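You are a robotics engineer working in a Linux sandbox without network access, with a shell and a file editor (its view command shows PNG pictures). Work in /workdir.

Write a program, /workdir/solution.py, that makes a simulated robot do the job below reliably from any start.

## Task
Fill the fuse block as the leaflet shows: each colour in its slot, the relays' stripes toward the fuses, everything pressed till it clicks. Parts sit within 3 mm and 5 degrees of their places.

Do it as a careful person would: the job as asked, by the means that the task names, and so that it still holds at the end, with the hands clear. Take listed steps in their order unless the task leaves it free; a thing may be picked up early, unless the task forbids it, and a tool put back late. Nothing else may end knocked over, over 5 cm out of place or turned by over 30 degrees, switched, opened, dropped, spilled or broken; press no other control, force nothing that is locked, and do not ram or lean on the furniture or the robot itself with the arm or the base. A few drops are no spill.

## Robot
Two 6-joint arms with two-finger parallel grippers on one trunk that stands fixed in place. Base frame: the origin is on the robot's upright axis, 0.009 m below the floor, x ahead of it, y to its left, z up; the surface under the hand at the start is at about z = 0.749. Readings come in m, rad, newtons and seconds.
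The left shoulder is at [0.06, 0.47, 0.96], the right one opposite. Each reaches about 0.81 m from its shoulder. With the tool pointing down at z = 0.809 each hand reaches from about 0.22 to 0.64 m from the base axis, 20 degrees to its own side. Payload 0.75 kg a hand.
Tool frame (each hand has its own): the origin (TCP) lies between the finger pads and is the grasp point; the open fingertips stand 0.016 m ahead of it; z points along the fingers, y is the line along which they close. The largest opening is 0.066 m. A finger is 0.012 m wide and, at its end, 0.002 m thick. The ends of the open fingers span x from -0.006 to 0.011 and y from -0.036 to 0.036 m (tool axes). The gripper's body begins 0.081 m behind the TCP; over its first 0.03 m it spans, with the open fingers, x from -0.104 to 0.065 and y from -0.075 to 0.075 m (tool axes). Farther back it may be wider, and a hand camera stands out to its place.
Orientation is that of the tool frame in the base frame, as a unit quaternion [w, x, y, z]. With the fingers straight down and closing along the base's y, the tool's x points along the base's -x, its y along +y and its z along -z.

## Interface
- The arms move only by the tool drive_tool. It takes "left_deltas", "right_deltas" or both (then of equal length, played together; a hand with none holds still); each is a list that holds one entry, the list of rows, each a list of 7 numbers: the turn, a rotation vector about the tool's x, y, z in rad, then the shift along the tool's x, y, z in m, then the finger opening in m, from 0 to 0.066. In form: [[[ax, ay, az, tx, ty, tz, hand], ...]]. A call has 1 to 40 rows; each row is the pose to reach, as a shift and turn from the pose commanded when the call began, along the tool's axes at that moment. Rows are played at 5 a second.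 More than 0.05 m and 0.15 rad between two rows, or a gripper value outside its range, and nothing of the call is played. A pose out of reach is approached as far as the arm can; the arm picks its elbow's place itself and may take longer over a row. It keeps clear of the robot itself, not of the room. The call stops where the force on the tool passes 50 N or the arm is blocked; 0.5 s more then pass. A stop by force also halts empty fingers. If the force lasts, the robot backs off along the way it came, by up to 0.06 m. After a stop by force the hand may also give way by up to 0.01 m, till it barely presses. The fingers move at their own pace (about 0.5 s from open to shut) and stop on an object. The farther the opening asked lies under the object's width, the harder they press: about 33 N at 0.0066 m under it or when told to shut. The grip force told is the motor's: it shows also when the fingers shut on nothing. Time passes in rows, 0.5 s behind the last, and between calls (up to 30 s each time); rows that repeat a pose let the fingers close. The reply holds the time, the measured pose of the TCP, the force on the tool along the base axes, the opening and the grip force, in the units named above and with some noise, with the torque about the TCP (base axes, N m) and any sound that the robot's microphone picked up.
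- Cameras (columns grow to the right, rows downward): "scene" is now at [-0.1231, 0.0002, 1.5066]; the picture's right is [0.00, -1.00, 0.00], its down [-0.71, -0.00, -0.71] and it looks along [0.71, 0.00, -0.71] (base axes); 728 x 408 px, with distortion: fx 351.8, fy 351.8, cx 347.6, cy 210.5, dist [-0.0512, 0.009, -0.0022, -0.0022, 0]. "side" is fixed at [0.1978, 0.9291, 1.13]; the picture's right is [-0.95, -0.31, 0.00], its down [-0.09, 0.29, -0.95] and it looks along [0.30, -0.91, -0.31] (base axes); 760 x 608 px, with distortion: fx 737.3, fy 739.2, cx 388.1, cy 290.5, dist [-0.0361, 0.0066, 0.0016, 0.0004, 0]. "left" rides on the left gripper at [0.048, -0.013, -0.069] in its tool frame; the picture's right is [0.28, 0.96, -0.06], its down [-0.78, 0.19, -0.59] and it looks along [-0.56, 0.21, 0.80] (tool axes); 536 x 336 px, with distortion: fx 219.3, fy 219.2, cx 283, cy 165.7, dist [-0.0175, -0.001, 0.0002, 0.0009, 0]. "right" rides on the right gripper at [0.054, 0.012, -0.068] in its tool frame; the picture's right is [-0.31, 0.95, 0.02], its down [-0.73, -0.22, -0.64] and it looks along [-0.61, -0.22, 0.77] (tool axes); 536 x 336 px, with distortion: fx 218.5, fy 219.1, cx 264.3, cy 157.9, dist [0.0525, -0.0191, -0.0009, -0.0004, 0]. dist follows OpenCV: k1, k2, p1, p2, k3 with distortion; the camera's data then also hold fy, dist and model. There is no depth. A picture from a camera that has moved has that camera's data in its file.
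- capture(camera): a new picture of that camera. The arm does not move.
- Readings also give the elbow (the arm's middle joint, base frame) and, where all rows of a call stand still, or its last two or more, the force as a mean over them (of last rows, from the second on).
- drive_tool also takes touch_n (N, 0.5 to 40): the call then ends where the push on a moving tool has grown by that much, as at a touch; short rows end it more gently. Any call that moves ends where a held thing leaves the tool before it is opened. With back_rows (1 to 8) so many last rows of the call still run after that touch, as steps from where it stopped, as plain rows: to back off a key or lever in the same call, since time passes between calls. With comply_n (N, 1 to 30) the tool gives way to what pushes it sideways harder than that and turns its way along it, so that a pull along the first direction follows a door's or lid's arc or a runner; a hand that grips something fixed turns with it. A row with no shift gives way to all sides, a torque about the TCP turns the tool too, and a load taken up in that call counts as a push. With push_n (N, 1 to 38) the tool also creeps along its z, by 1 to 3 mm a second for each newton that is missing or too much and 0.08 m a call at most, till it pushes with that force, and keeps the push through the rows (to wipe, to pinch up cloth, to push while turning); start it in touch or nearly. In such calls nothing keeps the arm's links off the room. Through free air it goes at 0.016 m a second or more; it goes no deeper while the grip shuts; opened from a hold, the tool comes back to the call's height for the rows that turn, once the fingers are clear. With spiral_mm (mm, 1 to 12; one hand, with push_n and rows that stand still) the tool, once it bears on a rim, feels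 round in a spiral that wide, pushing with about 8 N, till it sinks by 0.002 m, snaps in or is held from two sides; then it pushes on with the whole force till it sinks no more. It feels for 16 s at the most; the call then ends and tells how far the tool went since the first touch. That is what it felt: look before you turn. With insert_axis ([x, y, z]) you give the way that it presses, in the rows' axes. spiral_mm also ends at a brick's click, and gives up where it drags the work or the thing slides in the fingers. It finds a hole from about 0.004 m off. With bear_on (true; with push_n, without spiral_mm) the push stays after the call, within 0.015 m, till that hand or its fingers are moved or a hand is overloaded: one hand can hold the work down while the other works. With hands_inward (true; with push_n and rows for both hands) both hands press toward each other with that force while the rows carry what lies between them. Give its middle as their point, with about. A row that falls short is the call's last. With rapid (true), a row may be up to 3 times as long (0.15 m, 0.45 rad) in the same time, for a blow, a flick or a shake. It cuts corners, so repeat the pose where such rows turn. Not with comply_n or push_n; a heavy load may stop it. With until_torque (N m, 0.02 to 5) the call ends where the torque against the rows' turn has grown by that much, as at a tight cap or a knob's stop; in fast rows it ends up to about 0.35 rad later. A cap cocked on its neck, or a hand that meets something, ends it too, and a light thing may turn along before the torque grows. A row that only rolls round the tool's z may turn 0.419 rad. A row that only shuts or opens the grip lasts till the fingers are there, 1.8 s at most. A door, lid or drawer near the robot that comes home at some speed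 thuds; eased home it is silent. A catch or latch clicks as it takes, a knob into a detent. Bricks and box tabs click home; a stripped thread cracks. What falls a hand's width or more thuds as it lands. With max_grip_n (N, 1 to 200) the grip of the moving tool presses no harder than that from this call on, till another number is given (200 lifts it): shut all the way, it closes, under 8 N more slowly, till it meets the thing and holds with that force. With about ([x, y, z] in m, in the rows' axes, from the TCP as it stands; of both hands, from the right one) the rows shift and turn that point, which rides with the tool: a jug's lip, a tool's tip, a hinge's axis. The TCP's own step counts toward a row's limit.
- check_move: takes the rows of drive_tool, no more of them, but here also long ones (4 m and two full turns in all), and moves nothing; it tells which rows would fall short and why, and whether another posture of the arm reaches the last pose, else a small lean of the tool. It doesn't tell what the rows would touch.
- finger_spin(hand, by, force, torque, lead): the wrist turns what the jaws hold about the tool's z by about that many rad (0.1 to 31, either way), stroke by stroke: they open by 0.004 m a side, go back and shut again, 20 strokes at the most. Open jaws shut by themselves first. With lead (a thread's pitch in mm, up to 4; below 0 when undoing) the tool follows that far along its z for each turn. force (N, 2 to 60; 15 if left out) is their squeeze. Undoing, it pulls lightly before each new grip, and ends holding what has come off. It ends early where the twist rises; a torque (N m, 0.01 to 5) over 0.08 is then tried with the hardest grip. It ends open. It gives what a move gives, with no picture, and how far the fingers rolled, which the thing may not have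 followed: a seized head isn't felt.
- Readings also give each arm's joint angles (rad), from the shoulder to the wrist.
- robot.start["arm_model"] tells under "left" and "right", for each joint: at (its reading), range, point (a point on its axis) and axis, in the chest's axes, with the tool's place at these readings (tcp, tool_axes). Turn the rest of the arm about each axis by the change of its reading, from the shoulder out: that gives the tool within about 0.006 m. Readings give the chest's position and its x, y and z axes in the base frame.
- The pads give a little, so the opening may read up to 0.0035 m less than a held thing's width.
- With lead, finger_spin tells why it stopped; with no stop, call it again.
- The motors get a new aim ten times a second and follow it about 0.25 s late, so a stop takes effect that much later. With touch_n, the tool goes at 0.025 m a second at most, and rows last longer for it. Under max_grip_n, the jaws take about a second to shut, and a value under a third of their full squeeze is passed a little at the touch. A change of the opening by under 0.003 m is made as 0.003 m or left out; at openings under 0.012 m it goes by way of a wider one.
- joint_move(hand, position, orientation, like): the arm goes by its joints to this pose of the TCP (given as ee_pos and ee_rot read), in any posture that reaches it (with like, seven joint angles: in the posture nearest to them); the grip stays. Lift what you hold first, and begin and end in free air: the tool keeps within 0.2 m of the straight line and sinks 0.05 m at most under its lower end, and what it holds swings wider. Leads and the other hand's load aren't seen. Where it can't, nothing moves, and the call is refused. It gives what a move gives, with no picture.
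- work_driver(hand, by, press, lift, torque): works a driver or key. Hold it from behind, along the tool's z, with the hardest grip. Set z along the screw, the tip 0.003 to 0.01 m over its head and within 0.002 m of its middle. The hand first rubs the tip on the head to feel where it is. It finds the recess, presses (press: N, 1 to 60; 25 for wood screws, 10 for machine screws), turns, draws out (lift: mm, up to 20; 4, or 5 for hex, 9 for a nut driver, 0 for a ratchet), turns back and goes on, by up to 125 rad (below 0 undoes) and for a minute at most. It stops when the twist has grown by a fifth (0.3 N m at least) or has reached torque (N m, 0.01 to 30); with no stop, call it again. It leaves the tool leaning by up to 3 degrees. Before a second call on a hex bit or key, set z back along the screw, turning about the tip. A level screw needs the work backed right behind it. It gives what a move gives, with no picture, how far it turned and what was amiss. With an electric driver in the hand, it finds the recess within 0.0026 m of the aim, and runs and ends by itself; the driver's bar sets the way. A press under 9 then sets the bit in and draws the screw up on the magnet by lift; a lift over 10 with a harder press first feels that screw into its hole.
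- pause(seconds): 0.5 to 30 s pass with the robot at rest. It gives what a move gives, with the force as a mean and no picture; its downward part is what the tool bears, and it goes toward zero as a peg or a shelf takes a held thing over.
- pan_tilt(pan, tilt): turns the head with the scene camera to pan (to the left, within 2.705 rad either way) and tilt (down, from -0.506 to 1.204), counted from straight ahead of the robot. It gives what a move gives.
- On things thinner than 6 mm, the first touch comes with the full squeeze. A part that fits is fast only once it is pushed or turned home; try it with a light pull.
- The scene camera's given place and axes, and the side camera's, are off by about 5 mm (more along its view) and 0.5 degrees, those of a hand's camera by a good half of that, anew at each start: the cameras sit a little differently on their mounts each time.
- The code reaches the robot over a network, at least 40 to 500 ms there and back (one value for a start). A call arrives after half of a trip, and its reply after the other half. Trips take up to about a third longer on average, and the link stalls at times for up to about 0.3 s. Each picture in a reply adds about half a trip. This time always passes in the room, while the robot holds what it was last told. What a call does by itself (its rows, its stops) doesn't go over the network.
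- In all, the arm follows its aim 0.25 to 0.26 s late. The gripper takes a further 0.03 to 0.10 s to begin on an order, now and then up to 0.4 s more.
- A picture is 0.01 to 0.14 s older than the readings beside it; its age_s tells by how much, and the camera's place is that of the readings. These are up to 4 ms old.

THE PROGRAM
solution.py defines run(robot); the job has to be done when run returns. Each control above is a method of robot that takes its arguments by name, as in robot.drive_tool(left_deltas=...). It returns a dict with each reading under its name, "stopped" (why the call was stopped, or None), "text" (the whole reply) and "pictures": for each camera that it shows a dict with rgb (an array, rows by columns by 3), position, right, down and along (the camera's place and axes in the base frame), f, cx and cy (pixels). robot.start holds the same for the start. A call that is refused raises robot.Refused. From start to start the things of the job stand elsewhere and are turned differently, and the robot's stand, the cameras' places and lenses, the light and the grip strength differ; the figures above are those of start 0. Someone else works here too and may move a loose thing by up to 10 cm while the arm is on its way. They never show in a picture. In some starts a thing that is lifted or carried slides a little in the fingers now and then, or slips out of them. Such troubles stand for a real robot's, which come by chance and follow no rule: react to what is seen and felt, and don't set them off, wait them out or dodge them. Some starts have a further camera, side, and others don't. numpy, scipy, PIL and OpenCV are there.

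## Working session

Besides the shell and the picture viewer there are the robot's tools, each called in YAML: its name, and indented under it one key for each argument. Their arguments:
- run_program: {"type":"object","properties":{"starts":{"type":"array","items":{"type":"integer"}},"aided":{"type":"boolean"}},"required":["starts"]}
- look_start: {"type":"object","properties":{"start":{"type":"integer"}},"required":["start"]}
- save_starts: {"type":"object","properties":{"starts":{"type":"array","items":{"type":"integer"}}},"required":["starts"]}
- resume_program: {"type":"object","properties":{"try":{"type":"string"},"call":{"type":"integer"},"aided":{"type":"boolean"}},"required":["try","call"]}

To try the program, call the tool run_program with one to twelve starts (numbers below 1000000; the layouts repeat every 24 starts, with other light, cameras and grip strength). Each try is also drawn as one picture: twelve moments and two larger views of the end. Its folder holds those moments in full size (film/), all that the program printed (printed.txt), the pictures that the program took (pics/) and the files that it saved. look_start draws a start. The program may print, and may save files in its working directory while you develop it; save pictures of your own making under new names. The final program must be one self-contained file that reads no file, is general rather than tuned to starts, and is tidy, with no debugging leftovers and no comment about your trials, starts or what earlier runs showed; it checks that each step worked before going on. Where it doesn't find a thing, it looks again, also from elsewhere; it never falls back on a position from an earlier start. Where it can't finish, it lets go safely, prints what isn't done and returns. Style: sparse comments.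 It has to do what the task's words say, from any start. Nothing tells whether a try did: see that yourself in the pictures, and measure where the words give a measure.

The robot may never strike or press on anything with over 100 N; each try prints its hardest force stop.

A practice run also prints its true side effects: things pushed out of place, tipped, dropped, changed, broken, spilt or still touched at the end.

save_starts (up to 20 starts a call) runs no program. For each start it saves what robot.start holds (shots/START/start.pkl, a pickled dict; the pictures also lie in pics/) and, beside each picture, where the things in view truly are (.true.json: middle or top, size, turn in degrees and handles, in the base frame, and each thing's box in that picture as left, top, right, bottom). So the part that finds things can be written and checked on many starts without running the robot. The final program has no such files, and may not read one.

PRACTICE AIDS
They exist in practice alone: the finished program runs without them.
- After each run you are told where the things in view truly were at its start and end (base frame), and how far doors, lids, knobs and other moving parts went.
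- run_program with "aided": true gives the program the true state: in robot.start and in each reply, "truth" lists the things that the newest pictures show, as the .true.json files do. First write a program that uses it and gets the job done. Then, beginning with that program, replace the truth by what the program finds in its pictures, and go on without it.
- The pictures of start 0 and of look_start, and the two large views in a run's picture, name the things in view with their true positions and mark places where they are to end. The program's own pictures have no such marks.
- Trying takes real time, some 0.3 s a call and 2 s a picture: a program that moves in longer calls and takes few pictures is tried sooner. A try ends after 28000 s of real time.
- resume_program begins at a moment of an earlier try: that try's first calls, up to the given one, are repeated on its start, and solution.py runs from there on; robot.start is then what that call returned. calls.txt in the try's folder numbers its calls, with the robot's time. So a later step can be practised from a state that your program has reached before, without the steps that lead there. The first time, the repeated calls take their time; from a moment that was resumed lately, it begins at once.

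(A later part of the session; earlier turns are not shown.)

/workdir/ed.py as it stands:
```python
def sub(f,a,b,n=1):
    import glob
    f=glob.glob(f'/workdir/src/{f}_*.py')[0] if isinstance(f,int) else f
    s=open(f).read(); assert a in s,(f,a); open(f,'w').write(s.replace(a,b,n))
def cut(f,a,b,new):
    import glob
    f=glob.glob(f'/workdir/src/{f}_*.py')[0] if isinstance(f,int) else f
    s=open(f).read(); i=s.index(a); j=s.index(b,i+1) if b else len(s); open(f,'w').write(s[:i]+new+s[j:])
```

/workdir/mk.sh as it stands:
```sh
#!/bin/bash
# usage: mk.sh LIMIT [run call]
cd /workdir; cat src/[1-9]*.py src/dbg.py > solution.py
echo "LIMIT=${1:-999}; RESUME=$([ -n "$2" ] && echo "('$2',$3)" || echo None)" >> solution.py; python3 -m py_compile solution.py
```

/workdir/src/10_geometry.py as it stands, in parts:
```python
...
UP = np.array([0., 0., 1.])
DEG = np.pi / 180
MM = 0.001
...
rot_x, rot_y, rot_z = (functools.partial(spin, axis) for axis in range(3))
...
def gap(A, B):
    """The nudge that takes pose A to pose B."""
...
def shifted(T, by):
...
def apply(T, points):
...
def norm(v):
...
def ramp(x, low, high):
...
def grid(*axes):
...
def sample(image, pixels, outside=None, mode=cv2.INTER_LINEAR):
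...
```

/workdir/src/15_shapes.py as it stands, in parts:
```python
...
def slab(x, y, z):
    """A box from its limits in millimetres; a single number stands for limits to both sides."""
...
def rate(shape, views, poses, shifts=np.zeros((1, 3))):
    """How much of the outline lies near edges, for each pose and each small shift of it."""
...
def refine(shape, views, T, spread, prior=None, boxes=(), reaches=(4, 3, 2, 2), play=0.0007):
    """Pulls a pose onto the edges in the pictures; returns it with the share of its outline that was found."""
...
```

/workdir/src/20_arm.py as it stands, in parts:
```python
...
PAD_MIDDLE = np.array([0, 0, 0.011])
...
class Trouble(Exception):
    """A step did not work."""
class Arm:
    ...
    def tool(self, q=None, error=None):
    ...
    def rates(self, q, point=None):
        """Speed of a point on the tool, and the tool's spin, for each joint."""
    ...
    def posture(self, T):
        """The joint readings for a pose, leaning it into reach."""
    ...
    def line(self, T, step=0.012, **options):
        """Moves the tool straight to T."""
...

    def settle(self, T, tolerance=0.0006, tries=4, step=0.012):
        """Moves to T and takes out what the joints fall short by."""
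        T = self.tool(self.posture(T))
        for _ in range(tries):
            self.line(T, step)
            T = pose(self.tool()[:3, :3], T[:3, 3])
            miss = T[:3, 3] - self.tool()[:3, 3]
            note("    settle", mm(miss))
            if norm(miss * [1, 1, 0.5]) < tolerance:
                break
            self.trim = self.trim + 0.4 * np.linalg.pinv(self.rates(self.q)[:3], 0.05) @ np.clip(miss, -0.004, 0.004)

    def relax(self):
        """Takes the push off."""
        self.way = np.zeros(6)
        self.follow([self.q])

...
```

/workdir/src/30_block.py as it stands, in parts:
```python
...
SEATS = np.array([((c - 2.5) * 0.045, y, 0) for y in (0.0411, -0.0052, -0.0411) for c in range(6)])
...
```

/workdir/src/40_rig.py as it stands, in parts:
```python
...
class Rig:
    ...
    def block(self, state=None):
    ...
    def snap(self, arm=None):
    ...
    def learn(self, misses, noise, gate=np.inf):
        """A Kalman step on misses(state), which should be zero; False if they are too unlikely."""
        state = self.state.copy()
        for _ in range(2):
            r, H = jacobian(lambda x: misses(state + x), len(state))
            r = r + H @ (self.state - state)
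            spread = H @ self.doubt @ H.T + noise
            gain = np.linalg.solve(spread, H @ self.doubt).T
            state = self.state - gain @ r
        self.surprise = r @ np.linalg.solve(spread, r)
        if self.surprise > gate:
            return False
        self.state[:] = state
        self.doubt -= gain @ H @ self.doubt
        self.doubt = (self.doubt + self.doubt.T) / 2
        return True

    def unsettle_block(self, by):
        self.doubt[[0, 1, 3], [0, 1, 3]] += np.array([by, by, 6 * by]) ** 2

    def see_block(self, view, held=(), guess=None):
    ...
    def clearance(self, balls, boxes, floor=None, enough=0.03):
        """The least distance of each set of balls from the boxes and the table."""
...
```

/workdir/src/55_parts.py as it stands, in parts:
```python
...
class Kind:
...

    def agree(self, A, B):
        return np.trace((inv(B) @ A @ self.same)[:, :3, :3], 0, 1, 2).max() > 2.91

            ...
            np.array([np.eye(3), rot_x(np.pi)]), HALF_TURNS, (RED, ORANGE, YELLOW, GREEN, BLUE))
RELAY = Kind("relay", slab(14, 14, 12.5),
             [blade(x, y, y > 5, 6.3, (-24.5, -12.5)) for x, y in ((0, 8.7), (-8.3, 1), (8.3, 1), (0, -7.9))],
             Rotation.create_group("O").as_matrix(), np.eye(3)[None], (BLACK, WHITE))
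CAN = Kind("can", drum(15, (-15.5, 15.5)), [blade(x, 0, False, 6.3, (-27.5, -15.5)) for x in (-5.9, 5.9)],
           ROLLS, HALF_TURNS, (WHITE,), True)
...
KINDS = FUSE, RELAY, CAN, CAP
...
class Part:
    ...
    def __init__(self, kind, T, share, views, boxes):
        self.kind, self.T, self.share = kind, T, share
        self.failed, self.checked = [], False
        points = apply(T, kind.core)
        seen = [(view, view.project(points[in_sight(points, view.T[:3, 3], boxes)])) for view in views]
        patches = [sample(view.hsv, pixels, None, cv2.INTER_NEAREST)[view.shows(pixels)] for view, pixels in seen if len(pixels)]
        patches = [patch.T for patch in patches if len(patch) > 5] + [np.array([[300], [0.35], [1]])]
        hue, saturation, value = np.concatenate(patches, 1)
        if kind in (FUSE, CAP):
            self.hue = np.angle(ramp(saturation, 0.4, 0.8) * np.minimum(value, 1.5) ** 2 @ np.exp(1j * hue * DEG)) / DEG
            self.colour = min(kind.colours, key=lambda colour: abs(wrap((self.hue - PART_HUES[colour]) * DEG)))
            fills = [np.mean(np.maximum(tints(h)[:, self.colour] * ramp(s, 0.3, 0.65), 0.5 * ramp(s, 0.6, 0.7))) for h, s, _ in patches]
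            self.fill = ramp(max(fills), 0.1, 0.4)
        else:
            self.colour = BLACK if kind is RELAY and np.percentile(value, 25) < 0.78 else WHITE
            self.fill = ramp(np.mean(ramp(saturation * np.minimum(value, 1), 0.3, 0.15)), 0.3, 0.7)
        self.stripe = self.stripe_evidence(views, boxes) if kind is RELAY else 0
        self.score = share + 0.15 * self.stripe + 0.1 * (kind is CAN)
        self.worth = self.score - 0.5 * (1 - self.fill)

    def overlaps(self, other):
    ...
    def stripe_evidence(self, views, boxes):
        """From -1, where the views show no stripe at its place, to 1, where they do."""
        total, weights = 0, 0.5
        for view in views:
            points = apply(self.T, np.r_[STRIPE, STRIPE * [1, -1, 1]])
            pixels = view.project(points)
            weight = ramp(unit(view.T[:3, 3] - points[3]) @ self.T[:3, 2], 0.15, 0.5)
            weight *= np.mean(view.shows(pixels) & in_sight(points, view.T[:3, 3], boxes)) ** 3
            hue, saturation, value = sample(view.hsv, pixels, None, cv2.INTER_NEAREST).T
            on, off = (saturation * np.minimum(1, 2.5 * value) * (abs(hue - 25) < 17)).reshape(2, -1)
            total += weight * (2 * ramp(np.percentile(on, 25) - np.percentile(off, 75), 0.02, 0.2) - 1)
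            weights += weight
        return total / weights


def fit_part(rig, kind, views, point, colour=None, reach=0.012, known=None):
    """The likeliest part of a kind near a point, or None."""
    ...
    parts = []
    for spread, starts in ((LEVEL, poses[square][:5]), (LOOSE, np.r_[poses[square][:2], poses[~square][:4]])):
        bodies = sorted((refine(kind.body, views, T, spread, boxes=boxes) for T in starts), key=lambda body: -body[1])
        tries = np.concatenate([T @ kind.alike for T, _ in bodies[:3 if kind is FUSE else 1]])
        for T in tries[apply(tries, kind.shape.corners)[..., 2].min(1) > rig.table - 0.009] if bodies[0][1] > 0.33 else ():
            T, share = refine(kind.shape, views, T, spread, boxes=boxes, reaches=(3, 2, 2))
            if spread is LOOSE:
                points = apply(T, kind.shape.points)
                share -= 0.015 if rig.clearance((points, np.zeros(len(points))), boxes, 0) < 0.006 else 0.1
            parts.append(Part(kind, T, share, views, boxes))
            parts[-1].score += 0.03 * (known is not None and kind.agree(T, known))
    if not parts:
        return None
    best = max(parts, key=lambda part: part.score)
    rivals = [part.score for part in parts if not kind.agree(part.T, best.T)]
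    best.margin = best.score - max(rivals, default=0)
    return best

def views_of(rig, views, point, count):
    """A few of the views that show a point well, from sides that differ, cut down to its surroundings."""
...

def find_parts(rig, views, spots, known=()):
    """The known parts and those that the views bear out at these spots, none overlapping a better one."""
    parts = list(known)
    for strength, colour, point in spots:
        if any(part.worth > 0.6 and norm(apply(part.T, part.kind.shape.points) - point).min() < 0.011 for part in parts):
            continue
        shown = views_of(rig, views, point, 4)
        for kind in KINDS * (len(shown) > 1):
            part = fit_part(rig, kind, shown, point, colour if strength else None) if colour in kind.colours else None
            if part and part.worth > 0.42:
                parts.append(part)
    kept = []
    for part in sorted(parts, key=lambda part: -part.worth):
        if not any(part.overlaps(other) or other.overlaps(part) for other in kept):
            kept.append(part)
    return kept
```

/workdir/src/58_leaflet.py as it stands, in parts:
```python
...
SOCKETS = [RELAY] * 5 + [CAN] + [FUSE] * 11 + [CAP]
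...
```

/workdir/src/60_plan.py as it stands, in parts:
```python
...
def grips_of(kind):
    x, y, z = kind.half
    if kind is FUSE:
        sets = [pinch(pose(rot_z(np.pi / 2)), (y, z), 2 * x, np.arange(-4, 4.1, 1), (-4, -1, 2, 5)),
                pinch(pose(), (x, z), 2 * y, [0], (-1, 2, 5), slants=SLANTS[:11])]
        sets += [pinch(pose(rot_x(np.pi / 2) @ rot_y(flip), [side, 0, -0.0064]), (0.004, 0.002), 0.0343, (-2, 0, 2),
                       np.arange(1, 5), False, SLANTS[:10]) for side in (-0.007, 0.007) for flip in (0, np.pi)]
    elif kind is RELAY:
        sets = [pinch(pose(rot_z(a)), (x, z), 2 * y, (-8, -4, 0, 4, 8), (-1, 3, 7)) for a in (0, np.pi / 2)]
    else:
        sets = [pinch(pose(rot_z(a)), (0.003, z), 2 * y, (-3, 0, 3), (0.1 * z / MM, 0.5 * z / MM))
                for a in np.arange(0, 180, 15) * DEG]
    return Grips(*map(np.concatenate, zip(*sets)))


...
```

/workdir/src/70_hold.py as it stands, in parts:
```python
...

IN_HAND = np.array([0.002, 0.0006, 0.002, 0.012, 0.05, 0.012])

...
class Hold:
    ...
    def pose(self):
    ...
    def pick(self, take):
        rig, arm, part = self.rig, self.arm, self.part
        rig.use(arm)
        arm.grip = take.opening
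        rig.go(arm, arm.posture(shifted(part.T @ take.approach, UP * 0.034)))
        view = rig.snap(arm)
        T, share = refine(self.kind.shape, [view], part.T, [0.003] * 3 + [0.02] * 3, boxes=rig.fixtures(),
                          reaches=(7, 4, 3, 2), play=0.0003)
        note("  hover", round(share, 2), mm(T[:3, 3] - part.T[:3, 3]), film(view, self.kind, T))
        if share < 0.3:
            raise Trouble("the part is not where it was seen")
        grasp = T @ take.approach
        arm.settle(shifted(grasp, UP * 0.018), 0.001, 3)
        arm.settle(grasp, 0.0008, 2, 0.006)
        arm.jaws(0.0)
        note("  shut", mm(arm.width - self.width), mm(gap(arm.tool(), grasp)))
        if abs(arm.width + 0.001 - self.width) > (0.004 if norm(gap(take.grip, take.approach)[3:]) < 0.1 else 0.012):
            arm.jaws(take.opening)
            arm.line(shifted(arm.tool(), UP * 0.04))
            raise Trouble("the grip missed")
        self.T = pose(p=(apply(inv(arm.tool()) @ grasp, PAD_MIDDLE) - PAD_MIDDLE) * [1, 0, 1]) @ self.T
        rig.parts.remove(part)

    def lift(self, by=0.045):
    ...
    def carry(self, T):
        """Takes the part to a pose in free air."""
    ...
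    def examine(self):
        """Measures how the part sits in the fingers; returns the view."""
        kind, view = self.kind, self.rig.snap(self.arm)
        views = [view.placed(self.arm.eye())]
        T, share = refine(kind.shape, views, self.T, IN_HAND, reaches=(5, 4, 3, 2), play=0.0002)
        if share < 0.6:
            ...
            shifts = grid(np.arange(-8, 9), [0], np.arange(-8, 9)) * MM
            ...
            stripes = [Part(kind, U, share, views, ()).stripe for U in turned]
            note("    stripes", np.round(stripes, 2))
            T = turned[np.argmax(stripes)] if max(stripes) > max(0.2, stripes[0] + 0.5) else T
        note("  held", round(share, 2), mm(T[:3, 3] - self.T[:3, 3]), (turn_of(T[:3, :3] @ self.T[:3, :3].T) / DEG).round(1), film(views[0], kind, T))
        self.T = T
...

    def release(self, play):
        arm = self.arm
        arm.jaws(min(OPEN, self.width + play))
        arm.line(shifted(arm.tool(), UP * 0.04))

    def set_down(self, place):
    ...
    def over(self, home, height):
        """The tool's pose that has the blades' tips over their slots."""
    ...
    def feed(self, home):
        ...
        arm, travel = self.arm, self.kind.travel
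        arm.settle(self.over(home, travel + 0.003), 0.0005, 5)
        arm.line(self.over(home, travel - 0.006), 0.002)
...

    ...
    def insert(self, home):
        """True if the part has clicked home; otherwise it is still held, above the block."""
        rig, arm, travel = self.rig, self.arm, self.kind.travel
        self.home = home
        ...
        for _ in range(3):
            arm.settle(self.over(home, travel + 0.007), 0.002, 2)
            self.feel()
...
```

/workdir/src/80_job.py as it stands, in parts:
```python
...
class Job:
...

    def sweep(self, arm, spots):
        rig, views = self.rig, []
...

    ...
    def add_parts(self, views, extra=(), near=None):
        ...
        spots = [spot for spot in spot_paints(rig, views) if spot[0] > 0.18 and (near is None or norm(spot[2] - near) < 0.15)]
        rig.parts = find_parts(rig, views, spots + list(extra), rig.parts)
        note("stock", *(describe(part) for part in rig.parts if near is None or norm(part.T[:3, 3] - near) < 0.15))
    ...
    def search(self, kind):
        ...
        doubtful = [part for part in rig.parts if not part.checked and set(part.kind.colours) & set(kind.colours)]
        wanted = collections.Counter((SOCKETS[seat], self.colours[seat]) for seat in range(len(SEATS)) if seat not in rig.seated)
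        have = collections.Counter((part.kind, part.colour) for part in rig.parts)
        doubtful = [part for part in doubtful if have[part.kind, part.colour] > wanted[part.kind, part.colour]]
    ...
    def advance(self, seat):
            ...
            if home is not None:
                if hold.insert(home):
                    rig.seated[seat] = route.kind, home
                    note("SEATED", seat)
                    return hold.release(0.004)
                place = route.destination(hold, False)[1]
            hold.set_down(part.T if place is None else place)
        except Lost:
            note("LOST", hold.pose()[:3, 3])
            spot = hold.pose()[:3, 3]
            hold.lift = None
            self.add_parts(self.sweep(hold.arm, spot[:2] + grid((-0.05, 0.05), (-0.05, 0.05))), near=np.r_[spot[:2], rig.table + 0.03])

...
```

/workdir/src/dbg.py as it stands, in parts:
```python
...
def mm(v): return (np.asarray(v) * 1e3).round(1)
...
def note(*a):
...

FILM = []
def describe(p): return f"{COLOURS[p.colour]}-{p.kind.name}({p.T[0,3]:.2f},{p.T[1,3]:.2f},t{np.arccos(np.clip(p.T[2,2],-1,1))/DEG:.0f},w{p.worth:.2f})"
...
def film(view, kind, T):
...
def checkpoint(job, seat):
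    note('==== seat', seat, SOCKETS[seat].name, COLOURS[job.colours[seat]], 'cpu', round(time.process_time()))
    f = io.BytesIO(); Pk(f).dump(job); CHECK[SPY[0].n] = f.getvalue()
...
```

View /workdir/v/a.png

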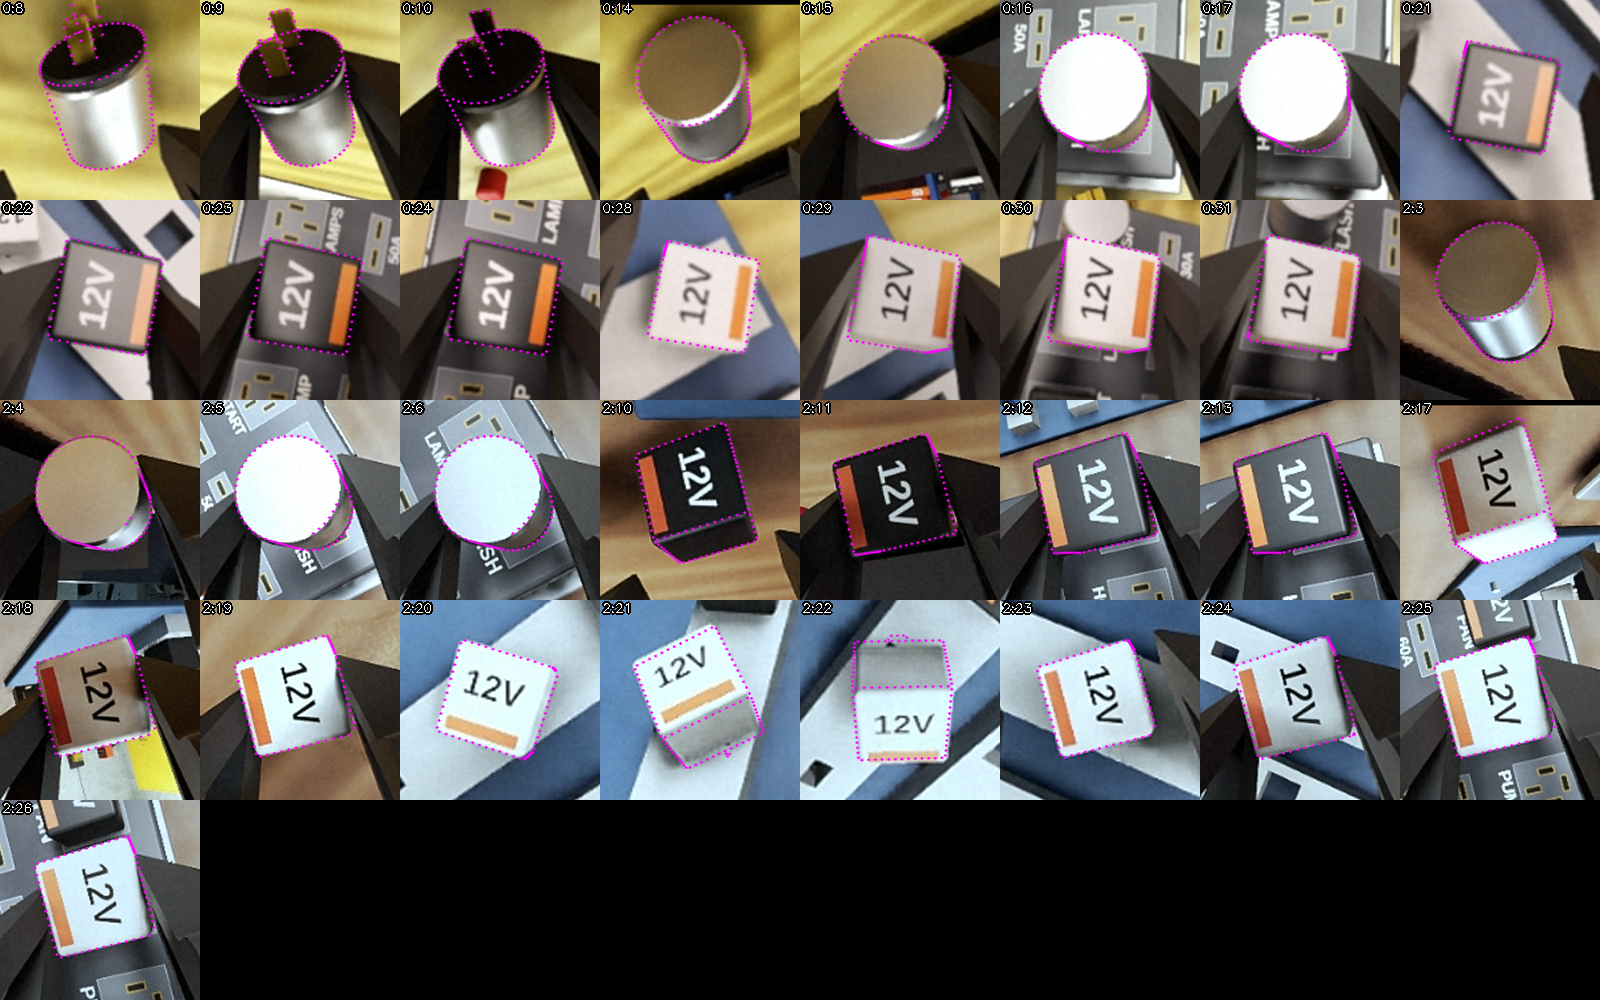

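```bash
cd /workdir && python3 - <<'EOF'
from ed import *
sub(55,'''            hue, saturation, value = sample(view.hsv, pixels, None, cv2.INTER_NEAREST).T
            on, off = (saturation * np.minimum(1, 2.5 * value) * (abs(hue - 25) < 17)).reshape(2, -1)
            total += weight * (2 * ramp(np.percentile(on, 25) - np.percentile(off, 75), 0.02, 0.2) - 1)
''','''            on, off = sample(view.lab, pixels)[:, 1].reshape(2, -1)
            total += weight * (2 * ramp(np.percentile(on, 25) - np.percentile(off, 75), 1, 8) - 1)
''')
sub(55,"boxes)) ** 3\n            on,","boxes)) ** 2\n            on,")
sub(55,"+ 0.1 * (kind is CAN)","+ 0.1 * (kind is CAN) * ramp(share, 0.55, 0.7)")
sub(55,"                share -= 0.015 if rig.clearance((points, np.zeros(len(points))), boxes, 0) < 0.006 else 0.1\n",
"""                propped = rig.clearance((points, np.zeros(len(points))), boxes, 0) < 0.006
                share -= 0.1 - 0.085 * propped * ramp(kind.lean(T), 4 * DEG, 8 * DEG)
""")
sub(55,"    def agree(self",'''    def lean(self, T):
        """How far it is from lying or standing level."""
        up = T[2, :3]
        return np.arccos(min(1, max(*abs(up), norm(up[:2]) * self.round)))

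    def agree(self''')
sub(55,'slab(14, 14, 12.5)','slab(13.8, 13.8, 12.4)')
cut(55,"def find_parts","    kept = []",'''def find_parts(rig, views, spots, wanted):
    """The known parts and those that the views bear out at these spots, none overlapping a better one."""
    parts = list(rig.parts)
    for strength, colour, point in spots:
        for kind in KINDS:
            sure = [part for part in parts if part.worth > 0.72]
            lacking = wanted - collections.Counter((part.kind, part.colour) for part in sure)
            if (colour not in kind.colours or not any(k is kind and abs(c - colour) <= 1 for k, c in lacking)
                    or any(norm(apply(part.T, part.kind.shape.points) - point).min() < 0.012 for part in sure)):
                continue
            shown = views_of(rig, views, point, 4)
            part = fit_part(rig, kind, shown, point, colour if strength else None) if len(shown) > 1 else None
            if part and part.worth > 0.5:
                parts.append(part)
''')
sub(55,"        if not any(part.overlaps(other) or other.overlaps(part) for other in kept):","""        spare = sum(other.kind is part.kind for other in kept) >= sum(n for (k, _), n in wanted.items() if k is part.kind)
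        if not (spare and part.worth < 0.65 or any(part.overlaps(other) or other.overlaps(part) for other in kept)):""")
sub(80,"spots + list(extra), rig.parts)","[*extra, *spots], self.wanted())")
sub(80,"        wanted = collections.Counter((SOCKETS[seat], self.colours[seat]) for seat in range(len(SEATS)) if seat not in rig.seated)\n","        wanted = self.wanted()\n")
sub(80,"    def sweep(","""    def wanted(self):
        return collections.Counter(part for seat, part in enumerate(zip(SOCKETS, self.colours)) if seat not in self.rig.seated)

    def sweep(""")
cut(20,"    def settle(","    def relax",'''    def settle(self, T, tolerance, tries, step=0.012, leeway=0.002):
        """Moves to T and takes out what the joints fall short by; the height may stay off by the leeway."""
        T = self.tool(self.posture(T))
        for _ in range(tries):
            self.line(T, step)
            miss = T[:3, 3] - self.tool()[:3, 3]
            note("    settle", mm(miss))
            miss[2] *= abs(miss[2]) > leeway
            if norm(miss) < tolerance:
                break
            T = shifted(self.tool(), miss * [1, 1, 0.7])
            self.trim = self.trim + 0.3 * np.linalg.pinv(self.rates(self.q)[:3], 0.05) @ np.clip(miss, -0.003, 0.003)

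''')
sub(70,"grasp, 0.0008, 2, 0.006)","grasp, 0.0015, 2, 0.006, 0.001)")
sub(70,"0.018), 0.001, 3)","0.018), 0.0012, 3)")
sub(70,"travel + 0.003), 0.0005, 5)","travel + 0.0035), 0.0007, 3)")
sub(70,"arm.settle(self.over(home, travel + 0.007), 0.002, 2)","arm.line(self.over(home, travel + 0.009))")
cut(70,"        T, share = refine(kind.shape, views, self.T, IN_HAND","        if kind is RELAY",'''        T, share = refine(kind.shape, views, self.T, STEADY, reaches=(5, 4, 3, 2), play=0.0002)
        if share < 0.55:
            slides = pose(p=PAD_MIDDLE) @ pose(rot_y(np.arange(-40, 41, 2.5) * DEG)) @ pose(p=-PAD_MIDDLE) @ self.T
            shifts = grid(np.arange(-8, 9), [0], np.arange(-8, 9)) * MM
            scores = rate(kind.shape, views, slides, shifts) - 8 * norm(shifts) - abs(np.linspace(-0.2, 0.2, len(slides)))[:, None]
            i, j = divmod(scores.argmax(), len(shifts))
            slid, better = refine(kind.shape, views, shifted(slides[i], shifts[j]), SLIPPED, play=0.0002)
            note("    wide", round(share, 2), round(better, 2), mm(gap(self.T, slid)))
            if better > share + 0.2:
                T, share = slid, better
''')
sub(70,"IN_HAND = np.array([0.002, 0.0006, 0.002, 0.012, 0.05, 0.012])","STEADY, SLIPPED = [0.0005, 0.0005, 0.0005, 0.003, 0.003, 0.003], [0.002, 0.0006, 0.002, 0.005, 0.02, 0.005]")
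sub(70,"            note(\"    stripes\", np.round(stripes, 2))\n","            stripes[0] < max(stripes) and note(\"    stripes\", np.round(stripes, 2))\n")
sub(70,"[0.003] * 3 + [0.02] * 3","[0.002] * 3 + [0.003] * 3")
sub(70,'''        arm = self.arm
        self.carry(shifted(place, UP * 0.03))
        self.examine()
''','''        arm = self.arm
        self.carry(shifted(place, UP * 0.03))
''')
sub(80,"""                if hold.insert(home):
                    rig.seated[seat] = route.kind, home
                    note("SEATED", seat)
                    return hold.release(0.004)
""","""                try:
                    hold.insert(home)
                    rig.seated[seat] = route.kind, home
                    note("SEATED", seat)
                    return hold.release(0.004)
                except Trouble as trouble:
                    note("TROUBLE", trouble)
                    hold.lift()
""")
sub(80,"            hold.lift = None\n","")
sub(70,'''        """True if the part has clicked home; otherwise it is still held, above the block."""\n''','')
sub(70,"""                return True
            film(rig.snap(arm), self.kind, self.pose())
        self.lift()
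        return False
""","""                return
            note("  FAILED", film(rig.snap(arm), self.kind, self.pose()))
        raise Trouble("the part would not go in")
""")
sub('src/dbg.py',"'cpu', round(time.process_time()))","'cpu', round(time.process_time()), 'wall', round(time.time() - T0))")
sub('src/dbg.py',"FILM = []","FILM = []; T0 = time.time()")
EOF
./mk.sh 32
```

```text
(no output)
```

run_program:
  starts: [0,1,2,3,4,5,6,7]

```text
start 0: the program ran to its end; ended at 1796 s after 1068 calls; force stops 0; side effects: none; picture: runs/020_start0/film.png
truly, at the start (base frame, m): fuse block middle [0.497, 0.038, 0.783], turned -88.0 degrees; cube relay middle [0.457, -0.374, 0.763], turned 73.0 degrees; cube relay middle [0.469, 0.372, 0.777], turned 151.0 degrees; cube relay middle [0.478, 0.318, 0.777], turned 45.0 degrees; cube relay middle [0.377, -0.257, 0.763], turned 149.0 degrees; cube relay middle [0.527, -0.131, 0.763], turned -63.0 degrees; flasher can middle [0.652, -0.326, 0.764], turned 25.0 degrees; blade fuse middle [0.515, 0.453, 0.753], turned 159.0 degrees; blade fuse middle [0.351, 0.414, 0.753], turned 6.0 degrees; blade fuse middle [0.681, 0.342, 0.753], turned 148.0 degrees; blade fuse middle [0.406, 0.209, 0.758], turned 85.0 degrees; blade fuse middle [0.387, 0.043, 0.753], turned -170.0 degrees; blade fuse middle [0.543, 0.214, 0.753], turned 173.0 degrees; blade fuse middle [0.517, -0.293, 0.776], turned -92.0 degrees; blade fuse middle [0.49, -0.285, 0.774], turned 99.0 degrees; blade fuse middle [0.709, 0.283, 0.753], turned 21.0 degrees
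truly, at the end (base frame, m): fuse block middle [0.496, 0.038, 0.783], turned -88.0 degrees; cube relay middle [0.533, 0.152, 0.807], turned -88.0 degrees; cube relay middle [0.538, -0.028, 0.807], turned -87.0 degrees; cube relay middle [0.537, 0.017, 0.807], turned -88.0 degrees; cube relay middle [0.535, 0.062, 0.807], turned -88.0 degrees; cube relay middle [0.534, 0.107, 0.807], turned -88.0 degrees; flasher can middle [0.54, -0.073, 0.81], turned -88.0 degrees; blade fuse middle [0.487, 0.15, 0.804], turned 92.0 degrees; blade fuse middle [0.494, -0.075, 0.804], turned 92.0 degrees; blade fuse middle [0.456, -0.031, 0.804], turned 92.0 degrees; blade fuse middle [0.454, 0.059, 0.804], turned 92.0 degrees; blade fuse middle [0.452, 0.104, 0.804], turned 92.0 degrees; blade fuse middle [0.488, 0.105, 0.804], turned 92.0 degrees; blade fuse middle [0.491, 0.015, 0.804], turned 92.0 degrees; blade fuse middle [0.492, -0.03, 0.804], turned 92.0 degrees; blade fuse middle [0.709, 0.283, 0.753], turned 21.0 degrees
seated 16 steps 33

start 1: the program ran to its end; ended at 1943 s after 1028 calls; force stops 0; side effects: none; picture: runs/020_start1/film.png
truly, at the start (base frame, m): fuse block middle [0.467, 0.027, 0.767], turned -108.0 degrees; cube relay middle [0.511, -0.395, 0.747], turned -164.0 degrees; cube relay middle [0.511, -0.243, 0.761], turned -80.0 degrees; cube relay middle [0.51, -0.188, 0.761], turned -92.0 degrees; cube relay middle [0.564, -0.387, 0.747], turned 154.0 degrees; cube relay middle [0.625, -0.215, 0.751], turned 28.0 degrees; flasher can middle [0.389, -0.256, 0.748], turned -34.0 degrees; blade fuse middle [0.585, 0.481, 0.737], turned -50.0 degrees; blade fuse middle [0.407, 0.294, 0.737], turned 160.0 degrees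; blade fuse middle [0.676, 0.413, 0.737], turned -153.0 degrees; blade fuse middle [0.482, 0.403, 0.737], turned -20.0 degrees; blade fuse middle [0.59, 0.417, 0.737], turned 100.0 degrees; blade fuse middle [0.73, 0.351, 0.737], turned -156.0 degrees; blade fuse middle [0.533, 0.336, 0.76], turned -157.0 degrees; blade fuse middle [0.556, 0.293, 0.76], turned -91.0 degrees; blade fuse middle [0.512, 0.461, 0.737], turned 58.0 degrees
truly, at the end (base frame, m): fuse block middle [0.465, 0.023, 0.767], turned -109.0 degrees; cube relay middle [0.281, -0.07, 0.747], turned -8.0 degrees; cube relay middle [0.525, 0.074, 0.791], turned -110.0 degrees; cube relay middle [0.496, -0.012, 0.791], turned -108.0 degrees; cube relay middle [0.51, 0.031, 0.791], turned -108.0 degrees; cube relay middle [0.63, -0.214, 0.747], turned 27.0 degrees; flasher can middle [0.467, -0.097, 0.794], turned -110.0 degrees; blade fuse middle [0.418, 0.015, 0.788], turned 71.0 degrees; blade fuse middle [0.482, 0.089, 0.788], turned 71.0 degrees; blade fuse middle [0.467, 0.046, 0.788], turned 71.0 degrees; blade fuse middle [0.482, 0.403, 0.737], turned -20.0 degrees; blade fuse middle [0.59, 0.417, 0.737], turned 100.0 degrees; blade fuse middle [0.423, -0.082, 0.788], turned 71.0 degrees; blade fuse middle [0.452, 0.004, 0.788], turned 71.0 degrees; blade fuse middle [0.438, -0.039, 0.788], turned -109.0 degrees; blade fuse middle [0.433, 0.058, 0.788], turned 71.0 degrees
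seated 12 steps 33

start 2: the program ran to its end; ended at 1318 s after 799 calls; force stops 0; side effects: none; picture: runs/020_start2/film.png
truly, at the start (base frame, m): fuse block middle [0.495, -0.103, 0.782], turned -99.0 degrees; cube relay middle [0.348, -0.289, 0.764], turned -170.0 degrees; cube relay middle [0.445, -0.376, 0.777], turned 27.0 degrees; cube relay middle [0.456, -0.322, 0.777], turned -101.0 degrees; cube relay middle [0.367, -0.486, 0.762], turned 85.0 degrees; cube relay middle [0.363, -0.228, 0.762], turned -57.0 degrees; flasher can middle [0.247, -0.403, 0.763], turned -18.0 degrees; blade fuse middle [0.416, 0.289, 0.752], turned 61.0 degrees; blade fuse middle [0.718, 0.255, 0.752], turned -50.0 degrees; blade fuse middle [0.497, 0.335, 0.752], turned 136.0 degrees; blade fuse middle [0.621, 0.309, 0.752], turned 169.0 degrees; blade fuse middle [0.43, 0.118, 0.755], turned -121.0 degrees; blade fuse middle [0.595, 0.252, 0.758], turned -152.0 degrees; blade fuse middle [0.521, 0.166, 0.775], turned -99.0 degrees; blade fuse middle [0.565, 0.159, 0.775], turned -99.0 degrees; blade fuse middle [0.303, -0.06, 0.752], turned -82.0 degrees
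truly, at the end (base frame, m): fuse block middle [0.495, -0.103, 0.782], turned -99.0 degrees; cube relay middle [0.552, 0.001, 0.806], turned -100.0 degrees; cube relay middle [0.524, -0.176, 0.806], turned -99.0 degrees; cube relay middle [0.538, -0.087, 0.806], turned -99.0 degrees; cube relay middle [0.531, -0.132, 0.806], turned -99.0 degrees; cube relay middle [0.545, -0.043, 0.806], turned -99.0 degrees; flasher can middle [0.516, -0.221, 0.809], turned -100.0 degrees; blade fuse middle [0.45, -0.119, 0.803], turned 81.0 degrees; blade fuse middle [0.471, -0.214, 0.803], turned 81.0 degrees; blade fuse middle [0.443, -0.163, 0.803], turned 81.0 degrees; blade fuse middle [0.457, -0.074, 0.803], turned 81.0 degrees; blade fuse middle [0.478, -0.169, 0.803], turned 81.0 degrees; blade fuse middle [0.5, -0.035, 0.803], turned 81.0 degrees; blade fuse middle [0.471, 0.015, 0.803], turned -99.0 degrees; blade fuse middle [0.464, -0.03, 0.803], turned -99.0 degrees; blade fuse middle [0.485, -0.125, 0.803], turned 81.0 degrees
seated 18 steps 25

start 3: the simulator could not run this start; take another

start 4: the program ran to its end; ended at 2477 s after 1277 calls; force stops 0; side effects: none; picture: runs/020_start4/film.png
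truly, at the start (base frame, m): fuse block middle [0.521, -0.037, 0.783], turned -104.0 degrees; cube relay middle [0.497, -0.466, 0.763], turned 21.0 degrees; cube relay middle [0.472, -0.321, 0.777], turned 72.0 degrees; cube relay middle [0.456, -0.243, 0.777], turned -91.0 degrees; cube relay middle [0.592, -0.385, 0.763], turned 74.0 degrees; cube relay middle [0.597, -0.332, 0.763], turned 22.0 degrees; flasher can middle [0.436, -0.426, 0.764], turned 95.0 degrees; blade fuse middle [0.307, 0.067, 0.753], turned 13.0 degrees; blade fuse middle [0.697, 0.398, 0.753], turned 13.0 degrees; blade fuse middle [0.63, 0.111, 0.756], turned 51.0 degrees; blade fuse middle [0.394, 0.243, 0.753], turned -88.0 degrees; blade fuse middle [0.456, 0.363, 0.753], turned 13.0 degrees; blade fuse middle [0.402, -0.016, 0.753], turned -113.0 degrees; blade fuse middle [0.54, 0.228, 0.776], turned -106.0 degrees; blade fuse middle [0.582, 0.216, 0.776], turned -106.0 degrees; blade fuse middle [0.519, 0.426, 0.753], turned -140.0 degrees
truly, at the end (base frame, m): fuse block middle [0.518, -0.034, 0.783], turned -105.0 degrees; cube relay middle [0.551, -0.066, 0.806], turned -104.0 degrees; cube relay middle [0.539, -0.109, 0.806], turned -105.0 degrees; cube relay middle [0.562, -0.022, 0.806], turned -105.0 degrees; cube relay middle [0.585, 0.065, 0.807], turned -105.0 degrees; cube relay middle [0.574, 0.021, 0.807], turned -105.0 degrees; flasher can middle [0.528, -0.153, 0.81], turned -104.0 degrees; blade fuse middle [0.307, 0.067, 0.753], turned 13.0 degrees; blade fuse middle [0.483, -0.141, 0.804], turned 75.0 degrees; blade fuse middle [0.63, 0.11, 0.756], turned 51.0 degrees; blade fuse middle [0.325, 0.193, 0.753], turned -88.0 degrees; blade fuse middle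 [0.358, -0.009, 0.753], turned 160.0 degrees; blade fuse middle [0.529, 0.033, 0.804], turned 75.0 degrees; blade fuse middle [0.506, -0.053, 0.804], turned -105.0 degrees; blade fuse middle [0.495, -0.098, 0.804], turned -105.0 degrees; blade fuse middle [0.267, -0.015, 0.753], turned 117.0 degrees
seated 12 steps 33

start 5: the program ran to its end; ended at 3002 s after 1491 calls; force stops 0; side effects: none; picture: runs/020_start5/film.png
truly, at the start (base frame, m): fuse block middle [0.535, 0.014, 0.77], turned -85.0 degrees; cube relay middle [0.668, -0.321, 0.75], turned -107.0 degrees; cube relay middle [0.53, -0.219, 0.764], turned -102.0 degrees; cube relay middle [0.528, -0.274, 0.764], turned -132.0 degrees; cube relay middle [0.461, -0.328, 0.758], turned -13.0 degrees; cube relay middle [0.402, -0.292, 0.75], turned -113.0 degrees; flasher can middle [0.595, -0.411, 0.751], turned 131.0 degrees; blade fuse middle [0.488, 0.392, 0.74], turned -83.0 degrees; blade fuse middle [0.682, 0.309, 0.74], turned -152.0 degrees; blade fuse middle [0.346, 0.358, 0.74], turned 36.0 degrees; blade fuse middle [0.312, 0.006, 0.74], turned 101.0 degrees; blade fuse middle [0.617, 0.206, 0.744], turned -159.0 degrees; blade fuse middle [0.525, 0.374, 0.744], turned -101.0 degrees; blade fuse middle [0.494, 0.294, 0.754], turned -80.0 degrees; blade fuse middle [0.519, 0.272, 0.763], turned -82.0 degrees; blade fuse middle [0.644, 0.421, 0.74], turned -170.0 degrees
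truly, at the end (base frame, m): fuse block middle [0.535, 0.014, 0.77], turned -85.0 degrees; cube relay middle [0.741, -0.263, 0.75], turned -110.0 degrees; cube relay middle [0.569, 0.085, 0.794], turned -85.0 degrees; cube relay middle [0.577, -0.005, 0.794], turned -84.0 degrees; cube relay middle [0.573, 0.04, 0.794], turned -86.0 degrees; cube relay middle [0.402, -0.292, 0.75], turned -113.0 degrees; flasher can middle [0.586, -0.094, 0.797], turned -85.0 degrees; blade fuse middle [0.496, -0.012, 0.791], turned 95.0 degrees; blade fuse middle [0.523, 0.081, 0.791], turned 95.0 degrees; blade fuse middle [0.346, 0.358, 0.74], turned 36.0 degrees; blade fuse middle [0.531, -0.009, 0.791], turned 95.0 degrees; blade fuse middle [0.618, 0.206, 0.744], turned -159.0 degrees; blade fuse middle [0.365, 0.0, 0.74], turned 0.0 degrees; blade fuse middle [0.494, 0.294, 0.754], turned -80.0 degrees; blade fuse middle [0.536, -0.054, 0.791], turned -85.0 degrees; blade fuse middle [0.644, 0.421, 0.74], turned -170.0 degrees
seated 10 steps 33

start 6: the program ran to its end; ended at 25 s after 11 calls; force stops 0; side effects: none; picture: runs/020_start6/film.png
truly, at the start (base frame, m): fuse block middle [0.538, -0.082, 0.773], turned -90.0 degrees; cube relay middle [0.417, -0.378, 0.761], turned 175.0 degrees; cube relay middle [0.518, -0.291, 0.767], turned -44.0 degrees; cube relay middle [0.509, -0.345, 0.767], turned 119.0 degrees; cube relay middle [0.414, -0.3, 0.758], turned 151.0 degrees; cube relay middle [0.379, -0.249, 0.753], turned 73.0 degrees; flasher can middle [0.622, -0.354, 0.754], turned -23.0 degrees; blade fuse middle [0.593, 0.293, 0.747], turned 67.0 degrees; blade fuse middle [0.561, 0.34, 0.743], turned 2.0 degrees; blade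 fuse middle [0.499, 0.166, 0.764], turned 94.0 degrees; blade fuse middle [0.694, 0.279, 0.743], turned -152.0 degrees; blade fuse middle [0.373, 0.311, 0.743], turned 89.0 degrees; blade fuse middle [0.558, 0.099, 0.748], turned 69.0 degrees; blade fuse middle [0.53, 0.197, 0.766], turned -94.0 degrees; blade fuse middle [0.573, 0.194, 0.766], turned -94.0 degrees; blade fuse middle [0.402, 0.137, 0.743], turned -15.0 degrees
truly, at the end (base frame, m): fuse block middle [0.538, -0.082, 0.773], turned -90.0 degrees; cube relay middle [0.417, -0.378, 0.761], turned 175.0 degrees; cube relay middle [0.518, -0.291, 0.767], turned -44.0 degrees; cube relay middle [0.509, -0.345, 0.767], turned 119.0 degrees; cube relay middle [0.414, -0.3, 0.758], turned 151.0 degrees; cube relay middle [0.379, -0.249, 0.753], turned 73.0 degrees; flasher can middle [0.622, -0.354, 0.754], turned -23.0 degrees; blade fuse middle [0.593, 0.293, 0.747], turned 67.0 degrees; blade fuse middle [0.561, 0.34, 0.743], turned 2.0 degrees; blade fuse middle [0.499, 0.166, 0.764], turned 94.0 degrees; blade fuse middle [0.694, 0.279, 0.743], turned -152.0 degrees; blade fuse middle [0.373, 0.311, 0.743], turned 89.0 degrees; blade fuse middle [0.558, 0.099, 0.748], turned 69.0 degrees; blade fuse middle [0.53, 0.197, 0.766], turned -94.0 degrees; blade fuse middle [0.573, 0.194, 0.766], turned -94.0 degrees; blade fuse middle [0.402, 0.137, 0.743], turned -15.0 degrees
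Traceback (most recent call last):
  File "solution.py", line 1844, in run
    job = Job(robot); job.set_up()
                      ~~~~~~~~~~^^
  File "solution.py", line 1631, in set_up
    rig.calibrate(arm)
    ~~~~~~~~~~~~~^^^^^
  File "solution.py", line 962, in calibrate
    done.append(q[np.argmax(variety - 0.15 * abs(q - arm.q).max(1) - 10 * np.maximum(0, 0.75 - sight[:, 2]))])
                  ~~~~~~~~~^^^^^^^^^^^^^^^^^^^^^^^^^^^^^^^^^^^^^^^^^^^^^^^^^^^^^^^^^^^^^^^^^^^^^^^^^^^^^^^^^
ValueError: attempt to get argmax of an empty sequence

seated 0 steps 0

start 7: the simulator could not run this start; take another
```

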